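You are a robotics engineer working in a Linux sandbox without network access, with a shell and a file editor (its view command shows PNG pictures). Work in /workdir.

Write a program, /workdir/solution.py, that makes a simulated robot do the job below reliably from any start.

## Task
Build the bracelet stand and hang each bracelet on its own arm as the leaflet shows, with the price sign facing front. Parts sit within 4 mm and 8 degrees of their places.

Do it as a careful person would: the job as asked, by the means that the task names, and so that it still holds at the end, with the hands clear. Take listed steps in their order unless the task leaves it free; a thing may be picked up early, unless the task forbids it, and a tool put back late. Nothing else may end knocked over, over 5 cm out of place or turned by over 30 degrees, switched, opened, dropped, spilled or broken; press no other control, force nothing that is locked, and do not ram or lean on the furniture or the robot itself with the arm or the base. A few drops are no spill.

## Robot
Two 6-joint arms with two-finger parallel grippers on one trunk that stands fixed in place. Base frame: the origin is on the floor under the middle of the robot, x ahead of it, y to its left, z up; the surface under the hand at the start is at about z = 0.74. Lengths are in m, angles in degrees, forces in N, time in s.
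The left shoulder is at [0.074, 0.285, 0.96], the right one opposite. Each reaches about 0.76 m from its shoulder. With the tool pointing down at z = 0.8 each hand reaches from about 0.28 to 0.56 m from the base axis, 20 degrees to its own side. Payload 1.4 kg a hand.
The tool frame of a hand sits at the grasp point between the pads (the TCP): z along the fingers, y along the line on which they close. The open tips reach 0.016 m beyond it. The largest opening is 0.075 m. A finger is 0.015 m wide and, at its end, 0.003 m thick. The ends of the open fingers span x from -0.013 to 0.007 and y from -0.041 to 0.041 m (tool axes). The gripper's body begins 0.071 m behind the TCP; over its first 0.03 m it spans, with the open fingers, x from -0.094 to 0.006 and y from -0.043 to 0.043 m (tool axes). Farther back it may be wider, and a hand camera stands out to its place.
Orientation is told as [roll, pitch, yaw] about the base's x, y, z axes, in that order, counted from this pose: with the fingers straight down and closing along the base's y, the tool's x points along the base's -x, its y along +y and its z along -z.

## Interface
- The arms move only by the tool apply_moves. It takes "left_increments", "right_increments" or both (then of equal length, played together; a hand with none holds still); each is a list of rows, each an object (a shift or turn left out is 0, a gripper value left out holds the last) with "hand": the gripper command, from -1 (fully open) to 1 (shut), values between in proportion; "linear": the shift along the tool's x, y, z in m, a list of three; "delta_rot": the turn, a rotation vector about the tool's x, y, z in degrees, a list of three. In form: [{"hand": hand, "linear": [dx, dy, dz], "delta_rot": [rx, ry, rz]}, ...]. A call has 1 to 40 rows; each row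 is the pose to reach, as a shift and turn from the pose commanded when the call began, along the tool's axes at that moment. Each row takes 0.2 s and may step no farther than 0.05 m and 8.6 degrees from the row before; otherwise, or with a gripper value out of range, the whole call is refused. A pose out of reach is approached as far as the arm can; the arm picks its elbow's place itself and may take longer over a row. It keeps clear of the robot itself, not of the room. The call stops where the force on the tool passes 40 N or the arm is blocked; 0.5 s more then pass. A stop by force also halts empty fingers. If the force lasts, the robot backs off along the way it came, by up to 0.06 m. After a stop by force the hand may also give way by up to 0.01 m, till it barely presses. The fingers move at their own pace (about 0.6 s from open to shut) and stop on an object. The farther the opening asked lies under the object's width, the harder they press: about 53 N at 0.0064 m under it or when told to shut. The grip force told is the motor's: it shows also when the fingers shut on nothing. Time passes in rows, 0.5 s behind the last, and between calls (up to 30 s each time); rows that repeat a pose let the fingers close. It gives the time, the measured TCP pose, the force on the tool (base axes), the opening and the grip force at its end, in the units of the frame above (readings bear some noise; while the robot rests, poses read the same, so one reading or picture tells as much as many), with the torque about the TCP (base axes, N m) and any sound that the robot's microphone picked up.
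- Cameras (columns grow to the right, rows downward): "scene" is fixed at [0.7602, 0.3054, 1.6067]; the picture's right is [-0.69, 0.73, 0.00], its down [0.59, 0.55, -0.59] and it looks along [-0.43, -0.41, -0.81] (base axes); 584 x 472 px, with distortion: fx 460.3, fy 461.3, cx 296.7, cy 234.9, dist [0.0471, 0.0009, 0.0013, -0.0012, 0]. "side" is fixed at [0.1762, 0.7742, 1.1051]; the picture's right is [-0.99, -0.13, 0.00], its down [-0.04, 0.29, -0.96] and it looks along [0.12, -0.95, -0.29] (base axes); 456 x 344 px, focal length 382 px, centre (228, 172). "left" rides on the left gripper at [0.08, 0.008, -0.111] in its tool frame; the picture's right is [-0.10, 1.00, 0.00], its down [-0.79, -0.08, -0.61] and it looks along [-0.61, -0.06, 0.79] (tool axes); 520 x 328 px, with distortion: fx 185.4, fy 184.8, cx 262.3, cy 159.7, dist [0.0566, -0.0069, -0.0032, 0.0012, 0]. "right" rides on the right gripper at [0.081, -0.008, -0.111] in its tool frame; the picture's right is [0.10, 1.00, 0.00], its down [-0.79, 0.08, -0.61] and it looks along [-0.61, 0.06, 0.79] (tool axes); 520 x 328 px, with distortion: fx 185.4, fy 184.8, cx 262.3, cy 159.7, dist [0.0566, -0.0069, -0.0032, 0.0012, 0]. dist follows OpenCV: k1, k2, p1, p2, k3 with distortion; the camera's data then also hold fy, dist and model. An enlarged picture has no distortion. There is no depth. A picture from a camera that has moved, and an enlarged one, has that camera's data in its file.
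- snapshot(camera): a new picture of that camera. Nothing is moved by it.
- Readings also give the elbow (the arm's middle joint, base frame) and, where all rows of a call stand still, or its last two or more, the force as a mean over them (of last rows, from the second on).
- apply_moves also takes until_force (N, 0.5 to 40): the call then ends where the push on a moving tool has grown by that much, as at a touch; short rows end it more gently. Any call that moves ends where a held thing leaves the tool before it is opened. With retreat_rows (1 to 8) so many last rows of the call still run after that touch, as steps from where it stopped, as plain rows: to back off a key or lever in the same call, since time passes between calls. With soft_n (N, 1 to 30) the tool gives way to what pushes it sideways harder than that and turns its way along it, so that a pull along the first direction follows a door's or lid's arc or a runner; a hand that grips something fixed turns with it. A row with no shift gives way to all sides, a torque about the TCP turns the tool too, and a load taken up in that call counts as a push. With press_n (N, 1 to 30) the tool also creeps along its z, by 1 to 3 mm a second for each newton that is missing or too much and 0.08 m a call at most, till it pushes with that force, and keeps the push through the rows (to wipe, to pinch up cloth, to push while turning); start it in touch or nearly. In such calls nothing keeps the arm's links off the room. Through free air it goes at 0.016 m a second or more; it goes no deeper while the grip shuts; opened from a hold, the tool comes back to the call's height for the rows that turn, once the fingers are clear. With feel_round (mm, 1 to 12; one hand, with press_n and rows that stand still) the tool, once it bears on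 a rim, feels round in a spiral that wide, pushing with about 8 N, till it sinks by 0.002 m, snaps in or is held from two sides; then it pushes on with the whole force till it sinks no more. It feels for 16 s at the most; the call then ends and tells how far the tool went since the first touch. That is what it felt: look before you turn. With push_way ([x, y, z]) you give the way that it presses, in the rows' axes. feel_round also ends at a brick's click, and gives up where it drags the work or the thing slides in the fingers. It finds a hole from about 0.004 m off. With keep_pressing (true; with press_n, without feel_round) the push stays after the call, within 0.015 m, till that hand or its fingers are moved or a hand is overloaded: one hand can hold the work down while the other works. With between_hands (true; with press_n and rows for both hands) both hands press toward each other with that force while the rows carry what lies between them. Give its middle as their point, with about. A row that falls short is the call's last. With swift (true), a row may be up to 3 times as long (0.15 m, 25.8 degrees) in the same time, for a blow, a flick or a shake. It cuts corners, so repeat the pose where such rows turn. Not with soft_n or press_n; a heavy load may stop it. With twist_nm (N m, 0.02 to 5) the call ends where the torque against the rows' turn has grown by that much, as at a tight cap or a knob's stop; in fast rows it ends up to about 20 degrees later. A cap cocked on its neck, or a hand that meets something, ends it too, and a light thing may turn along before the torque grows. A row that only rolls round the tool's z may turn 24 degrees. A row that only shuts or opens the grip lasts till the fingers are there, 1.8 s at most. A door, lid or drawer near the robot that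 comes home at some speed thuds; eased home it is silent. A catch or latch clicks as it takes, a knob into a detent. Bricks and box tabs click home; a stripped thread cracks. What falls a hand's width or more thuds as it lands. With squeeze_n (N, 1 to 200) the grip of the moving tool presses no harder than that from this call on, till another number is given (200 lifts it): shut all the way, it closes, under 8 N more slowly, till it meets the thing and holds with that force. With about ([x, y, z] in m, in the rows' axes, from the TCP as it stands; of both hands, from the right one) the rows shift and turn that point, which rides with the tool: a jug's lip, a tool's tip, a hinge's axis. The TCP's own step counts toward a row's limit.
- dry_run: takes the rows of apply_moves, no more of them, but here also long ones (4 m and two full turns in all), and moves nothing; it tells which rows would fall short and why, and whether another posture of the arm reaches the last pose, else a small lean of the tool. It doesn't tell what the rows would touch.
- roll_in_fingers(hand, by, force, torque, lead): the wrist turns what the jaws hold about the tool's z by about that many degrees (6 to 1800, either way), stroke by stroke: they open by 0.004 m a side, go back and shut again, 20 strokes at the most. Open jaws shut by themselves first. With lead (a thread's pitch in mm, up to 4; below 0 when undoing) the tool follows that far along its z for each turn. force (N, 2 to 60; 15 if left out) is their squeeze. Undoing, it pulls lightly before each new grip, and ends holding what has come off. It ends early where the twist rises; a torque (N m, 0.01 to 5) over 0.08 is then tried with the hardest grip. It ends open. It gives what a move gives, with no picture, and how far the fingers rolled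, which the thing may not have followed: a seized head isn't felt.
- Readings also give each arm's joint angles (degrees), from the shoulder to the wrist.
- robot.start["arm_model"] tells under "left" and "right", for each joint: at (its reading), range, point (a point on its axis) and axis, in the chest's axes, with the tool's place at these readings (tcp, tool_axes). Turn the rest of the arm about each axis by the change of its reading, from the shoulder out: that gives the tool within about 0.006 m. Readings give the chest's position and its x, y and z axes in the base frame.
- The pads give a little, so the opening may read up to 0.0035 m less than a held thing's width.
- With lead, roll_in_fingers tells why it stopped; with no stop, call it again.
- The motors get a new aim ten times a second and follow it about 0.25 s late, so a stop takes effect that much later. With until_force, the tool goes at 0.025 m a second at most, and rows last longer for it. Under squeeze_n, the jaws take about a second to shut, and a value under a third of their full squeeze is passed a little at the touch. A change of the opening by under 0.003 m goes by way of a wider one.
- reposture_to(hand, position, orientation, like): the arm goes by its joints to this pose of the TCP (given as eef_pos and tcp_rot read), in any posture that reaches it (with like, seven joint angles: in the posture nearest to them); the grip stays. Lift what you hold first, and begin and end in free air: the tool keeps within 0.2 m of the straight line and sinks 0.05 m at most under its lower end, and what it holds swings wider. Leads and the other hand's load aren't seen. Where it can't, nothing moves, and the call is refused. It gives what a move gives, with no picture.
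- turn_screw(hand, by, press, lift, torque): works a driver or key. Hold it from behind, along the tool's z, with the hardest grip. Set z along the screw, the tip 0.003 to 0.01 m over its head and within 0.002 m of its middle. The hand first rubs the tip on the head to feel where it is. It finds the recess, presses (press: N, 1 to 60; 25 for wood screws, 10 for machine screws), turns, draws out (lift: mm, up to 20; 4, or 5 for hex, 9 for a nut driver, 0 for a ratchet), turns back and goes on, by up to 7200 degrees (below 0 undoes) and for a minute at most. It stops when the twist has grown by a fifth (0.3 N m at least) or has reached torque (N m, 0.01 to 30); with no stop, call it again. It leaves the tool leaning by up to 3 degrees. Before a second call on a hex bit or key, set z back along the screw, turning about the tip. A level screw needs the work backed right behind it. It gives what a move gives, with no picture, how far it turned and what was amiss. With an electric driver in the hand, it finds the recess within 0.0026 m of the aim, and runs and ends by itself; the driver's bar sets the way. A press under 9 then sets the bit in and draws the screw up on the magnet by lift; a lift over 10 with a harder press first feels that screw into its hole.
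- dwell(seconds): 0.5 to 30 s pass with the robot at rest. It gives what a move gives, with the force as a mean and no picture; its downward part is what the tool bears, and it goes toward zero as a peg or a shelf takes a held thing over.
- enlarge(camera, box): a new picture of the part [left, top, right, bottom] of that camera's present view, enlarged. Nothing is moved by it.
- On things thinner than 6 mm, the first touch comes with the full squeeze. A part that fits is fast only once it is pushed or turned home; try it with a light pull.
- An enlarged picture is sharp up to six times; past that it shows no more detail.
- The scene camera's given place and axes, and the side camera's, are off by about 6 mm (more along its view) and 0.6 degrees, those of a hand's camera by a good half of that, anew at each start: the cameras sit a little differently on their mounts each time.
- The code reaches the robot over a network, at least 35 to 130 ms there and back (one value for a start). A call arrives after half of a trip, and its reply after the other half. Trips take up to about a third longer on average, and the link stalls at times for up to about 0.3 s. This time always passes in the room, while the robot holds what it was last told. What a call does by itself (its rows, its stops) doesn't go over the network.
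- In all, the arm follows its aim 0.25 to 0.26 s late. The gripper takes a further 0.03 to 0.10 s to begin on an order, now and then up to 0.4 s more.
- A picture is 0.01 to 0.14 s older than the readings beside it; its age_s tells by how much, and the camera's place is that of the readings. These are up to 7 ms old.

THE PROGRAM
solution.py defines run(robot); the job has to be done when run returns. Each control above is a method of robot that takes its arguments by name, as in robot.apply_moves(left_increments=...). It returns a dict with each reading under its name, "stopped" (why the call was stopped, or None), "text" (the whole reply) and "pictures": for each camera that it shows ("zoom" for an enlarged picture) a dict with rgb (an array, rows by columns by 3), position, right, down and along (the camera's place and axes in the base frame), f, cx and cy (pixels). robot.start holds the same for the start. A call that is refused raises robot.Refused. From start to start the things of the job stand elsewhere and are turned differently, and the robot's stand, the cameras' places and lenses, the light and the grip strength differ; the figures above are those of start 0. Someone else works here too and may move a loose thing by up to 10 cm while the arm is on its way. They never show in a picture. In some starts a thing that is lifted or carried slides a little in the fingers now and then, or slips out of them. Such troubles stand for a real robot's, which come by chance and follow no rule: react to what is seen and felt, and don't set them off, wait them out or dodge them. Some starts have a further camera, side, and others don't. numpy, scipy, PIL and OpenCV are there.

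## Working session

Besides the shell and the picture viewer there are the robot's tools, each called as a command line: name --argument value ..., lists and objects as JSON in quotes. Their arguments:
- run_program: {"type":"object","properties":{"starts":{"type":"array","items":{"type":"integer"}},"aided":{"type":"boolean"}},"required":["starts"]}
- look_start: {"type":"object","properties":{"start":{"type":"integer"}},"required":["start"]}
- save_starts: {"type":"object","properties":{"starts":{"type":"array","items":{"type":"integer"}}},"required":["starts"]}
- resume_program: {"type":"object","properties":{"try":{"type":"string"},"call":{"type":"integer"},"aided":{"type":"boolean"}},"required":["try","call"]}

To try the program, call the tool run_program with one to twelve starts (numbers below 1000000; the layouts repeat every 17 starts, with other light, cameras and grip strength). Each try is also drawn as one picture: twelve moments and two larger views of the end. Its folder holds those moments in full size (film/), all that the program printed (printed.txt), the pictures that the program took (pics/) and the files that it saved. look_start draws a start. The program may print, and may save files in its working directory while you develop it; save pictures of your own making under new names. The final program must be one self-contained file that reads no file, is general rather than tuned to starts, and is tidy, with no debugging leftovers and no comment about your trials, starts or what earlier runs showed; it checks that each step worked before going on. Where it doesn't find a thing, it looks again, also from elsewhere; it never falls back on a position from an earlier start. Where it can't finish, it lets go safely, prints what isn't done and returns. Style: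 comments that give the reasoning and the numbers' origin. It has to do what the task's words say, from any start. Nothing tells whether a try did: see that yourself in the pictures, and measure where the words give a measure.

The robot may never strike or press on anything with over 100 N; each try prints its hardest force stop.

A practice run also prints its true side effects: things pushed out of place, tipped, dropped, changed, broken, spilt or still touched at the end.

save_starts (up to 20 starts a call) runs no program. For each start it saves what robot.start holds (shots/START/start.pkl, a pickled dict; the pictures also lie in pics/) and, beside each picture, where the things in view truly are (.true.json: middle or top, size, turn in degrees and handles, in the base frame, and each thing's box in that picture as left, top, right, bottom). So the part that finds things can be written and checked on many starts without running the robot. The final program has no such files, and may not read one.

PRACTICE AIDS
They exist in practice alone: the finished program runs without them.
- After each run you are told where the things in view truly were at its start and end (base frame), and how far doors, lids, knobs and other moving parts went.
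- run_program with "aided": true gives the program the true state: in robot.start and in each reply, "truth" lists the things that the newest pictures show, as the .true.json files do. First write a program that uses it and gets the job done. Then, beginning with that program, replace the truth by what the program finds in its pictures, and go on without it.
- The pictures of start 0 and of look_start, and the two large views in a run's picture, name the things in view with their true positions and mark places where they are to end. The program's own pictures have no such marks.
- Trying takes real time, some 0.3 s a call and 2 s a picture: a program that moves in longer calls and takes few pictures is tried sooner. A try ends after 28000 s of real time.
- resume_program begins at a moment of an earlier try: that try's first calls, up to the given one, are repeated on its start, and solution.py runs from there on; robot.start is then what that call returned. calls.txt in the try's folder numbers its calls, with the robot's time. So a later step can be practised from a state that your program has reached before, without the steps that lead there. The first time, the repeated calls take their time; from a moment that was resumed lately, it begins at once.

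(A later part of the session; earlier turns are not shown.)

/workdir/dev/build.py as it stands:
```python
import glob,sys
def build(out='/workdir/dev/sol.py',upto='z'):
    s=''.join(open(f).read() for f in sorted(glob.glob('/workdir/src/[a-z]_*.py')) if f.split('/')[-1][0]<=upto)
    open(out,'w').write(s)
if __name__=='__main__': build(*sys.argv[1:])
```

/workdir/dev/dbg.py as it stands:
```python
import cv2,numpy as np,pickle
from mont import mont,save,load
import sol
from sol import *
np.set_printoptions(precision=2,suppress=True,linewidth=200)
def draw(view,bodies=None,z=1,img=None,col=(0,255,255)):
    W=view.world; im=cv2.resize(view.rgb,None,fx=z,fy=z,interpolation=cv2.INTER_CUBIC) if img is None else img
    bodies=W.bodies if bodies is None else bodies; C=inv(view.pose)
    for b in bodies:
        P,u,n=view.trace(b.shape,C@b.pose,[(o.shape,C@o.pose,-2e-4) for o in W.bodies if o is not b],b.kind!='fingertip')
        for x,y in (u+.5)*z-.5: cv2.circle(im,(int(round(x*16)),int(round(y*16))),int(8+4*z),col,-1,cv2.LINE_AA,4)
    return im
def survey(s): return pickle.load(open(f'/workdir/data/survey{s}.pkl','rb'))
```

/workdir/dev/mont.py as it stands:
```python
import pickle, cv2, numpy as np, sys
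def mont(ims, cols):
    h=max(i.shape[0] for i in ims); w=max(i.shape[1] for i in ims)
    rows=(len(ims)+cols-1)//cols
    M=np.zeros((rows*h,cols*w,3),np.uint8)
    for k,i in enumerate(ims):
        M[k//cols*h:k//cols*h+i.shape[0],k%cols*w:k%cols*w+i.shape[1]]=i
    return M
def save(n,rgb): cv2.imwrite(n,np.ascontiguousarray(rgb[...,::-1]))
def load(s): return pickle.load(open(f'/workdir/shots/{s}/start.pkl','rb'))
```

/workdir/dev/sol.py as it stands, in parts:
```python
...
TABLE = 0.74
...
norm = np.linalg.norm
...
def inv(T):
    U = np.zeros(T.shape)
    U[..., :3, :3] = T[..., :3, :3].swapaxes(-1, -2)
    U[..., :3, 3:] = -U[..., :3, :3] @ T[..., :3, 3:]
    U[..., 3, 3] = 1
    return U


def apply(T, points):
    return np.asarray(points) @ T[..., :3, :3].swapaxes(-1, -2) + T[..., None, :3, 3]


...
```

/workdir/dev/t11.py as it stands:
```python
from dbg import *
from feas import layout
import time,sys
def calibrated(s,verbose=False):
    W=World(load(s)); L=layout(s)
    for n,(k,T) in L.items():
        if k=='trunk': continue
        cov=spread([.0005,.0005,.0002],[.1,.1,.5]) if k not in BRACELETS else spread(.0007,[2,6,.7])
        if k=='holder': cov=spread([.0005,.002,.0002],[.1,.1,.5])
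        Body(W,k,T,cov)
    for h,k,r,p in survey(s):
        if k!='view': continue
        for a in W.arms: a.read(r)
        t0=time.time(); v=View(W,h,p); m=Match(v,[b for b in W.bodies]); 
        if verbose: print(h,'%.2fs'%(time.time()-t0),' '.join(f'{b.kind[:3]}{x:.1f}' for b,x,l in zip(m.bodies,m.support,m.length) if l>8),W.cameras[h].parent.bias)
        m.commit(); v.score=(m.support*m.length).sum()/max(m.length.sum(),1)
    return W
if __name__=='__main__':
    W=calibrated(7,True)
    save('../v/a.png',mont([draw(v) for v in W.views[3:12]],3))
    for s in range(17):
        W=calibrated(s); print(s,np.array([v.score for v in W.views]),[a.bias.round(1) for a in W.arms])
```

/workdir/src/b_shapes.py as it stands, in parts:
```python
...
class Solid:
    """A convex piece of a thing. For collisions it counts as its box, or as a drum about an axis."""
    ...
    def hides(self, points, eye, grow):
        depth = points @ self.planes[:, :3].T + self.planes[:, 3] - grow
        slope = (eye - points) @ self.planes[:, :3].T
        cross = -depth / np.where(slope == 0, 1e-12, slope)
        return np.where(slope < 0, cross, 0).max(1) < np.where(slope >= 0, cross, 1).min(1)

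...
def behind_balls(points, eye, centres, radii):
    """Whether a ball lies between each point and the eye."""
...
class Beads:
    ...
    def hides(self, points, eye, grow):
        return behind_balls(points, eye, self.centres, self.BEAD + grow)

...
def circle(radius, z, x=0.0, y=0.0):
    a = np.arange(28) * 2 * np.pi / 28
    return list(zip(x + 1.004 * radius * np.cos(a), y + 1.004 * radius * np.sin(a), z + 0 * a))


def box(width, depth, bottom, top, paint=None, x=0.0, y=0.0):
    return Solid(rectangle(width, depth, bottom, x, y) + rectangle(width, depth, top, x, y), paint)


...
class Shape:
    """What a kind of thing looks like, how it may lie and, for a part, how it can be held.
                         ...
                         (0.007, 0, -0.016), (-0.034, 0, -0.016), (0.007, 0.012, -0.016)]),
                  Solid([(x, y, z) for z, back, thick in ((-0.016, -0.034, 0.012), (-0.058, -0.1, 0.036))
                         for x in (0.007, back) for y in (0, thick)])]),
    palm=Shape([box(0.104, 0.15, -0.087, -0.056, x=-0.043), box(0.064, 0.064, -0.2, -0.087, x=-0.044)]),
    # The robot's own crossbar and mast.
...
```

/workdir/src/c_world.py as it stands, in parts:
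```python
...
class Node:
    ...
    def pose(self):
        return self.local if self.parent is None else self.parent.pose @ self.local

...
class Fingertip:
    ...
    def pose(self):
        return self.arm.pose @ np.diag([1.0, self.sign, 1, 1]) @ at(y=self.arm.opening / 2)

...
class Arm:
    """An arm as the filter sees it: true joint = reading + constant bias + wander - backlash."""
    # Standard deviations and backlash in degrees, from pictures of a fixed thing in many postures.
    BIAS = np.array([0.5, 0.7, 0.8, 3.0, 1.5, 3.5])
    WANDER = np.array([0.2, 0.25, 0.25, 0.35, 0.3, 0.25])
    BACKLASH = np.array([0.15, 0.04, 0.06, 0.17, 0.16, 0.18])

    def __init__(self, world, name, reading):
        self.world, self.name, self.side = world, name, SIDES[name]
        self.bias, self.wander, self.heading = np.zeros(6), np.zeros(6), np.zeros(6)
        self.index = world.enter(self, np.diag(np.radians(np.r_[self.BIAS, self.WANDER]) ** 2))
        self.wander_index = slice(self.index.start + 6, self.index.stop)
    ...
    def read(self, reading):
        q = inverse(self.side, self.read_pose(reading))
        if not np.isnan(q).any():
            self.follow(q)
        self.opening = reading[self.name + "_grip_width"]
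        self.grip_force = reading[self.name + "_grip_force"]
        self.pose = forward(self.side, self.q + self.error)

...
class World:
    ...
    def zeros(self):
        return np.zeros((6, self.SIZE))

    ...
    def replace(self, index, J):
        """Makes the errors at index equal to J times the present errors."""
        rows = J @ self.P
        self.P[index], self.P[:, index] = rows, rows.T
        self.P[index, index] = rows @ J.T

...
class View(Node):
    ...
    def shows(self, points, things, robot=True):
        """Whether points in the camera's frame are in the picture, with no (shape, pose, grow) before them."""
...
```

View /workdir/v/a.png

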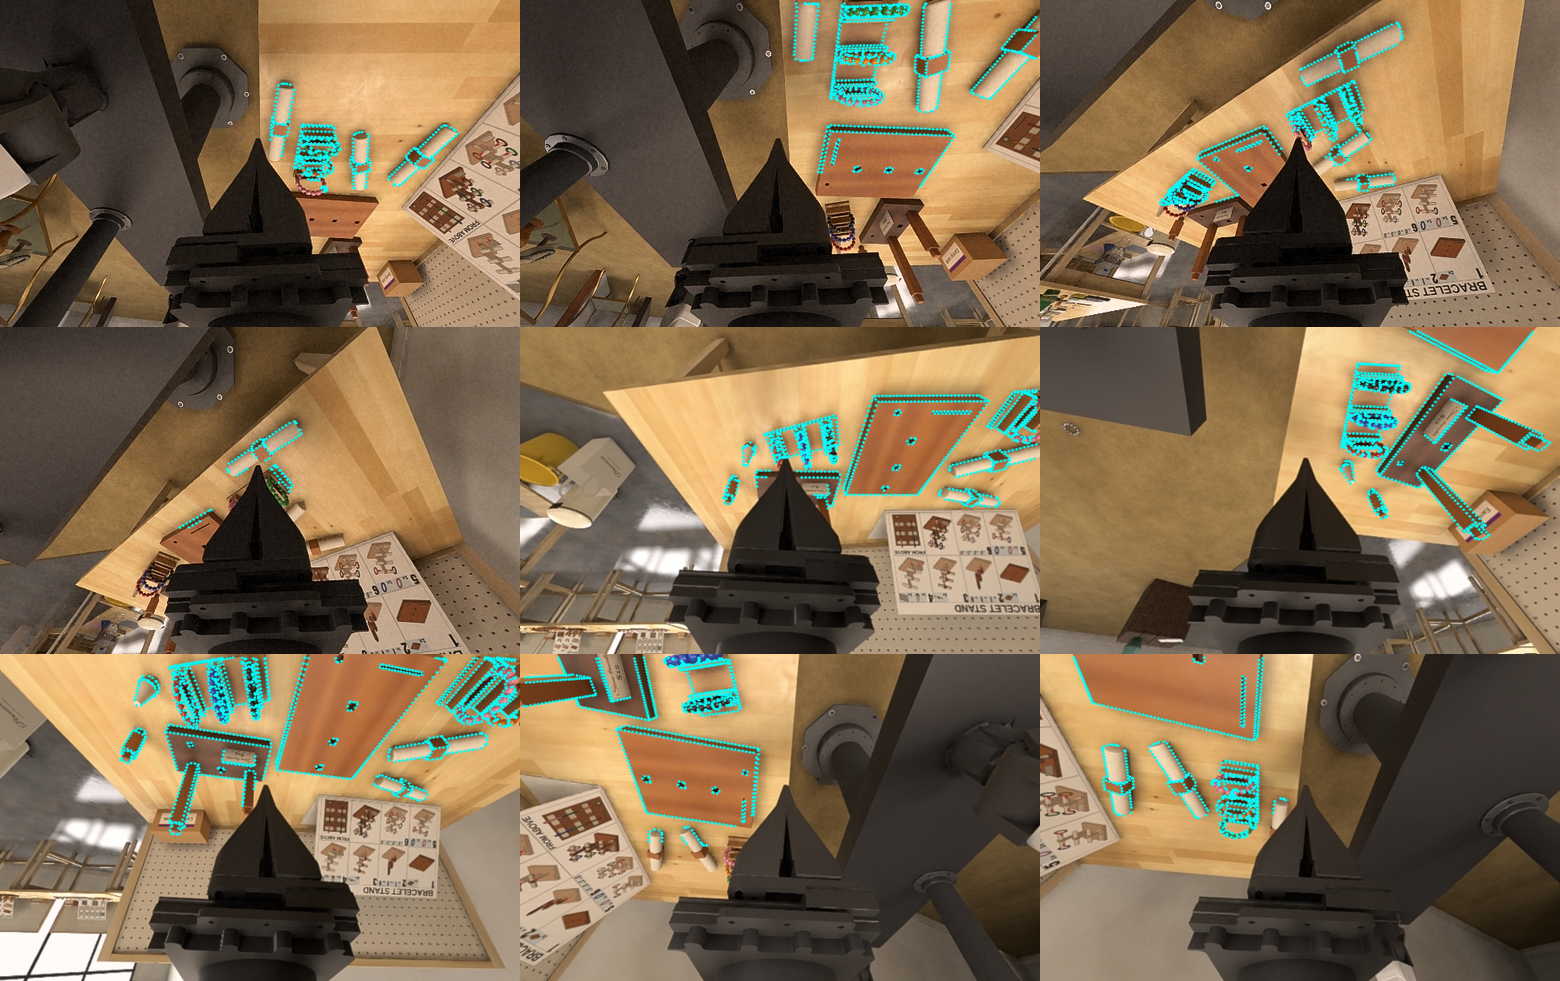

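```bash
cd /workdir/src; python - <<'E'
s=open('b_shapes.py').read()
s=s.replace("palm=Shape([box(0.104, 0.15, -0.087, -0.056, x=-0.043), box(0.064, 0.064, -0.2, -0.087, x=-0.044)]),","palm=Shape([box(0.1, 0.086, -0.087, -0.068, x=-0.044), box(0.06, 0.06, -0.2, -0.087, x=-0.044)]),")
s=s.replace('''Solid([(x, y, z) for z, back, thick in ((-0.016, -0.034, 0.012), (-0.058, -0.1, 0.036))
                         for x in (0.007, back) for y in (0, thick)])]),''','''Solid([(x, y, z) for z, back, thick in ((-0.016, -0.034, 0.012), (-0.055, -0.1, 0.03))
                         for x in (0.007, back) for y in (0, thick)]),
                  box(0.051, 0.075, -0.072, -0.057, x=-0.02, y=-0.003)]),''')
open('b_shapes.py','w').write(s)
s=open('c_world.py').read()
s=s.replace("BIAS = np.array([0.5, 0.7, 0.8, 3.0, 1.5, 3.5])","BIAS = np.array([0.7, 1.3, 1.0, 2.0, 1.5, 2.5])")
open('c_world.py','w').write(s)
E
cd ../dev; python build.py; cat > t12.py <<'E'
from t11 import *
out=[]
for s in range(17):
    W=calibrated(s)
    xs=np.array([b.pose[:2,3] for b in W.bodies]); x0=xs[:,0].min()
    for vi,v in enumerate(W.views):
        if v.score<.86: continue
        C=inv(v.pose); u=np.stack(np.meshgrid(np.arange(5,515,2),np.arange(5,322,2)),-1).reshape(-1,2)
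        d=np.c_[(u-v.centre)/v.f,np.ones(len(u))]; dw=d@v.pose[:3,:3].T; t=(TABLE-.001-v.pose[2,3])/np.minimum(dw[:,2],-1e-3); P=d*t[:,None]; Pw=apply(v.pose,P)
        free=v.shows(P*.999,[])&(t<1.2)
        hit=[];names=[];grown=np.zeros(len(u),int)
        for b in W.bodies:
            T=inv(C@b.pose); Q=apply(T,P); e=T[:3,3]; near=np.flatnonzero(behind_balls(Q,e,b.shape.middle[None],b.shape.radius+.003)&free)
            for so in b.shape.solids:
                h=np.zeros(len(u),bool); g=h.copy()
                if len(near): h[near]=so.hides(Q[near],e,-.002); g[near]=so.hides(Q[near],e,.002)
                if b.kind in('base','rack'): dist=9
                elif b.kind=='holder': dist=5
                else: dist=norm((C@b.pose)[:3,3])
                hit.append((dist,h,g,so.paint+('_base' if b.kind=='base' else '')))
        lab=np.full(len(u),'',object); 
        tab=free&(Pw[:,0]>x0)&(Pw[:,0]<x0+.22)&(abs(Pw[:,1])<.55); lab[tab]='table'
        for dist,h,g,n in sorted(hit,key=lambda x:-x[0]): lab[g&(lab!=n)]=''; lab[h]=n
        rgb=v.rgb[u[:,1],u[:,0]]
        if (lab=='table').sum()<200: continue
        ref=np.median(rgb[lab=='table'],0)
        for n in set(lab)-{''}:
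            c=rgb[lab==n]; c=c[np.random.permutation(len(c))[:150]]; out.append((s,v.name,vi,n,c,ref))
pickle.dump(out,open('col.pkl','wb'))
E
python t12.py; cat > t13.py <<'E'
from dbg import *
D=pickle.load(open('col.pkl','rb'))
for s in (0,2,5,9,10,13):
    print(s,[d[5].astype(int).tolist() for d in D if d[0]==s and d[3]=='table'][::2])
cols=dict(table=(230,200,120),wood=(160,70,20),wood_base=(255,130,90),dark=(70,40,40),linen=(200,200,200),tray=(150,150,0),card=(0,200,200),pink=(255,0,255),blue=(0,0,255),black=(0,0,0),green=(0,160,0),orange=(255,140,0),red=(255,0,0))
ims=[np.full((600,700,3),255,np.uint8) for _ in range(2)]
for s,h,vi,n,c,ref in D:
    L=np.log(c[:25]+8.)-np.log(ref+8); a=L[:,0]-L[:,1]; b=L[:,2]-L[:,1]; l=L.mean(1)
    for x,y,z in zip(a,b,l):
        cv2.circle(ims[0],(int(250+x*280),int(420-y*250)),0,cols[n],-1); cv2.circle(ims[1],(int(250+x*280),int(120-z*200)),0,cols[n],-1)
save('../v/a.png',mont(ims,2))
E
python t13.py
```

```text
0 [[182, 150, 98], [190, 156, 103], [192, 157, 103], [241, 197, 128], [209, 170, 110], [201, 166, 113]]
2 [[186, 148, 99], [188, 151, 104], [176, 145, 105], [178, 141, 92], [185, 153, 109], [178, 149, 107], [181, 150, 103]]
5 [[217, 167, 106], [209, 160, 106], [206, 158, 100], [233, 195, 140], [219, 176, 117]]
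9 [[187, 155, 103], [175, 144, 93], [190, 160, 113], [199, 165, 109], [254, 217, 148], [230, 197, 143]]
10 [[196, 158, 105], [191, 156, 105], [184, 154, 112], [197, 162, 109]]
13 [[226, 178, 125], [218, 176, 123], [218, 175, 125], [216, 169, 117], [255, 253, 188], [230, 197, 142], [216, 185, 129]]
```

View /workdir/v/a.png

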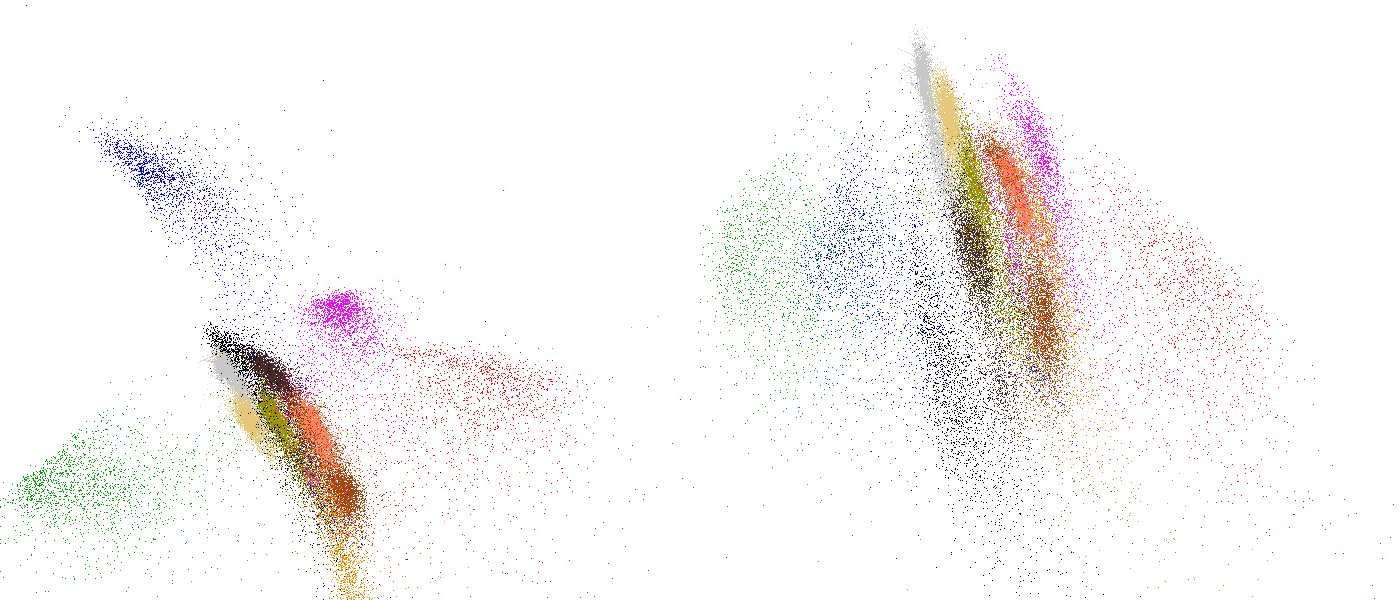

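```bash
cd /workdir/dev; cat > t13.py <<'E'
from dbg import *
D=pickle.load(open('col.pkl','rb'))
F={}
for s,h,vi,n,c,ref in D:
    if ref[0]>250: continue
    L=np.log(c+8.)-np.log(ref+8); F.setdefault(n,[]).append(np.c_[L.mean(1),L[:,0]-L[:,1],L[:,2]-L[:,1]])
F={k:np.vstack(v) for k,v in F.items()}
M={}
for n,X in F.items():
    w=np.ones(len(X))
    for it in range(20):
        ml=np.average(X[:,0],weights=w); A=np.c_[np.ones(len(X)),X[:,0]-ml]; c=np.linalg.lstsq(A*w[:,None]**.5,X[:,1:]*w[:,None]**.5,rcond=None)[0]
        R=np.c_[X[:,0]-ml,X[:,1:]-A@c]; sd=np.sqrt(np.average(R**2,axis=0,weights=w)); w=8/(5+((R/sd)**2).sum(1))
    M[n]=(ml,*c[0],*c[1],*sd); print(f'    ("{n}", '+', '.join('%.2f'%x for x in M[n])+'),',len(X))
N=list(M); 
def post(X):
    P=[]
    for n in N:
        ml,a,b,ka,kb,*sd=M[n]; sd=np.array(sd)*1.2+.005; d=X[:,0]-ml; R=np.c_[d,X[:,1]-a-ka*d,X[:,2]-b-kb*d]/sd
        P.append((1+(R**2).sum(1)/5)**-4/np.prod(sd))
    P=np.array(P); return P/(P.sum(0)+.3)
print(N)
for n in N: print(n.ljust(10),post(F[n]).mean(1))
E
python t13.py
```

```text
    ("table", -0.00, -0.00, 0.00, -0.12, 0.20, 0.11, 0.02, 0.04), 28200
    ("wood", -0.84, 0.30, -0.22, -0.18, 0.34, 0.32, 0.04, 0.07), 23051
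    ("linen", 0.12, -0.08, 0.20, -0.14, 0.19, 0.18, 0.02, 0.03), 24252
    ("wood_base", -0.38, 0.23, -0.05, -0.18, 0.35, 0.17, 0.03, 0.05), 24433
    ("tray", -0.44, 0.11, -0.03, -0.17, 0.29, 0.28, 0.03, 0.07), 22071
    ("pink", -0.30, 0.32, 0.38, -0.16, 0.21, 0.28, 0.06, 0.11), 4905
    ("orange", -0.65, 0.33, -0.59, -0.16, 0.52, 0.32, 0.05, 0.21), 4188
    ("green", -0.73, -0.59, -0.26, -0.03, 0.34, 0.27, 0.20, 0.07), 4180
    ("dark", -0.72, 0.09, 0.14, -0.17, 0.40, 0.25, 0.03, 0.06), 19196
    ("blue", -0.73, -0.30, 0.94, -0.16, -0.04, 0.30, 0.12, 0.16), 4716
    ("red", -0.87, 0.78, 0.09, -0.39, 0.31, 0.34, 0.19, 0.12), 3853
    ("black", -1.25, 0.01, 0.17, -0.14, 0.14, 0.40, 0.07, 0.15), 5052
['table', 'wood', 'linen', 'wood_base', 'tray', 'pink', 'orange', 'green', 'dark', 'blue', 'red', 'black']
table      [0.85 0.   0.03 0.   0.09 0.   0.   0.   0.01 0.   0.   0.01]
wood       [0.   0.59 0.   0.24 0.08 0.   0.04 0.   0.02 0.   0.   0.  ]
linen      [0.02 0.02 0.86 0.03 0.04 0.   0.   0.   0.02 0.   0.   0.01]
wood_base  [0.   0.2  0.   0.71 0.04 0.   0.03 0.   0.   0.   0.   0.  ]
tray       [0.1  0.1  0.02 0.03 0.61 0.01 0.02 0.01 0.09 0.   0.01 0.01]
pink       [0.01 0.05 0.   0.04 0.06 0.74 0.02 0.   0.01 0.   0.06 0.  ]
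orange     [0.01 0.09 0.   0.04 0.07 0.   0.77 0.   0.   0.   0.   0.  ]
green      [0.01 0.01 0.01 0.   0.03 0.   0.   0.88 0.   0.   0.   0.02]
dark       [0.   0.01 0.01 0.   0.06 0.   0.   0.   0.84 0.   0.01 0.06]
blue       [0.   0.02 0.01 0.   0.02 0.   0.   0.   0.02 0.84 0.   0.06]
red        [0.   0.04 0.   0.02 0.04 0.06 0.02 0.   0.01 0.   0.77 0.  ]
black      [0.01 0.03 0.01 0.   0.05 0.   0.   0.   0.09 0.01 0.   0.76]
```

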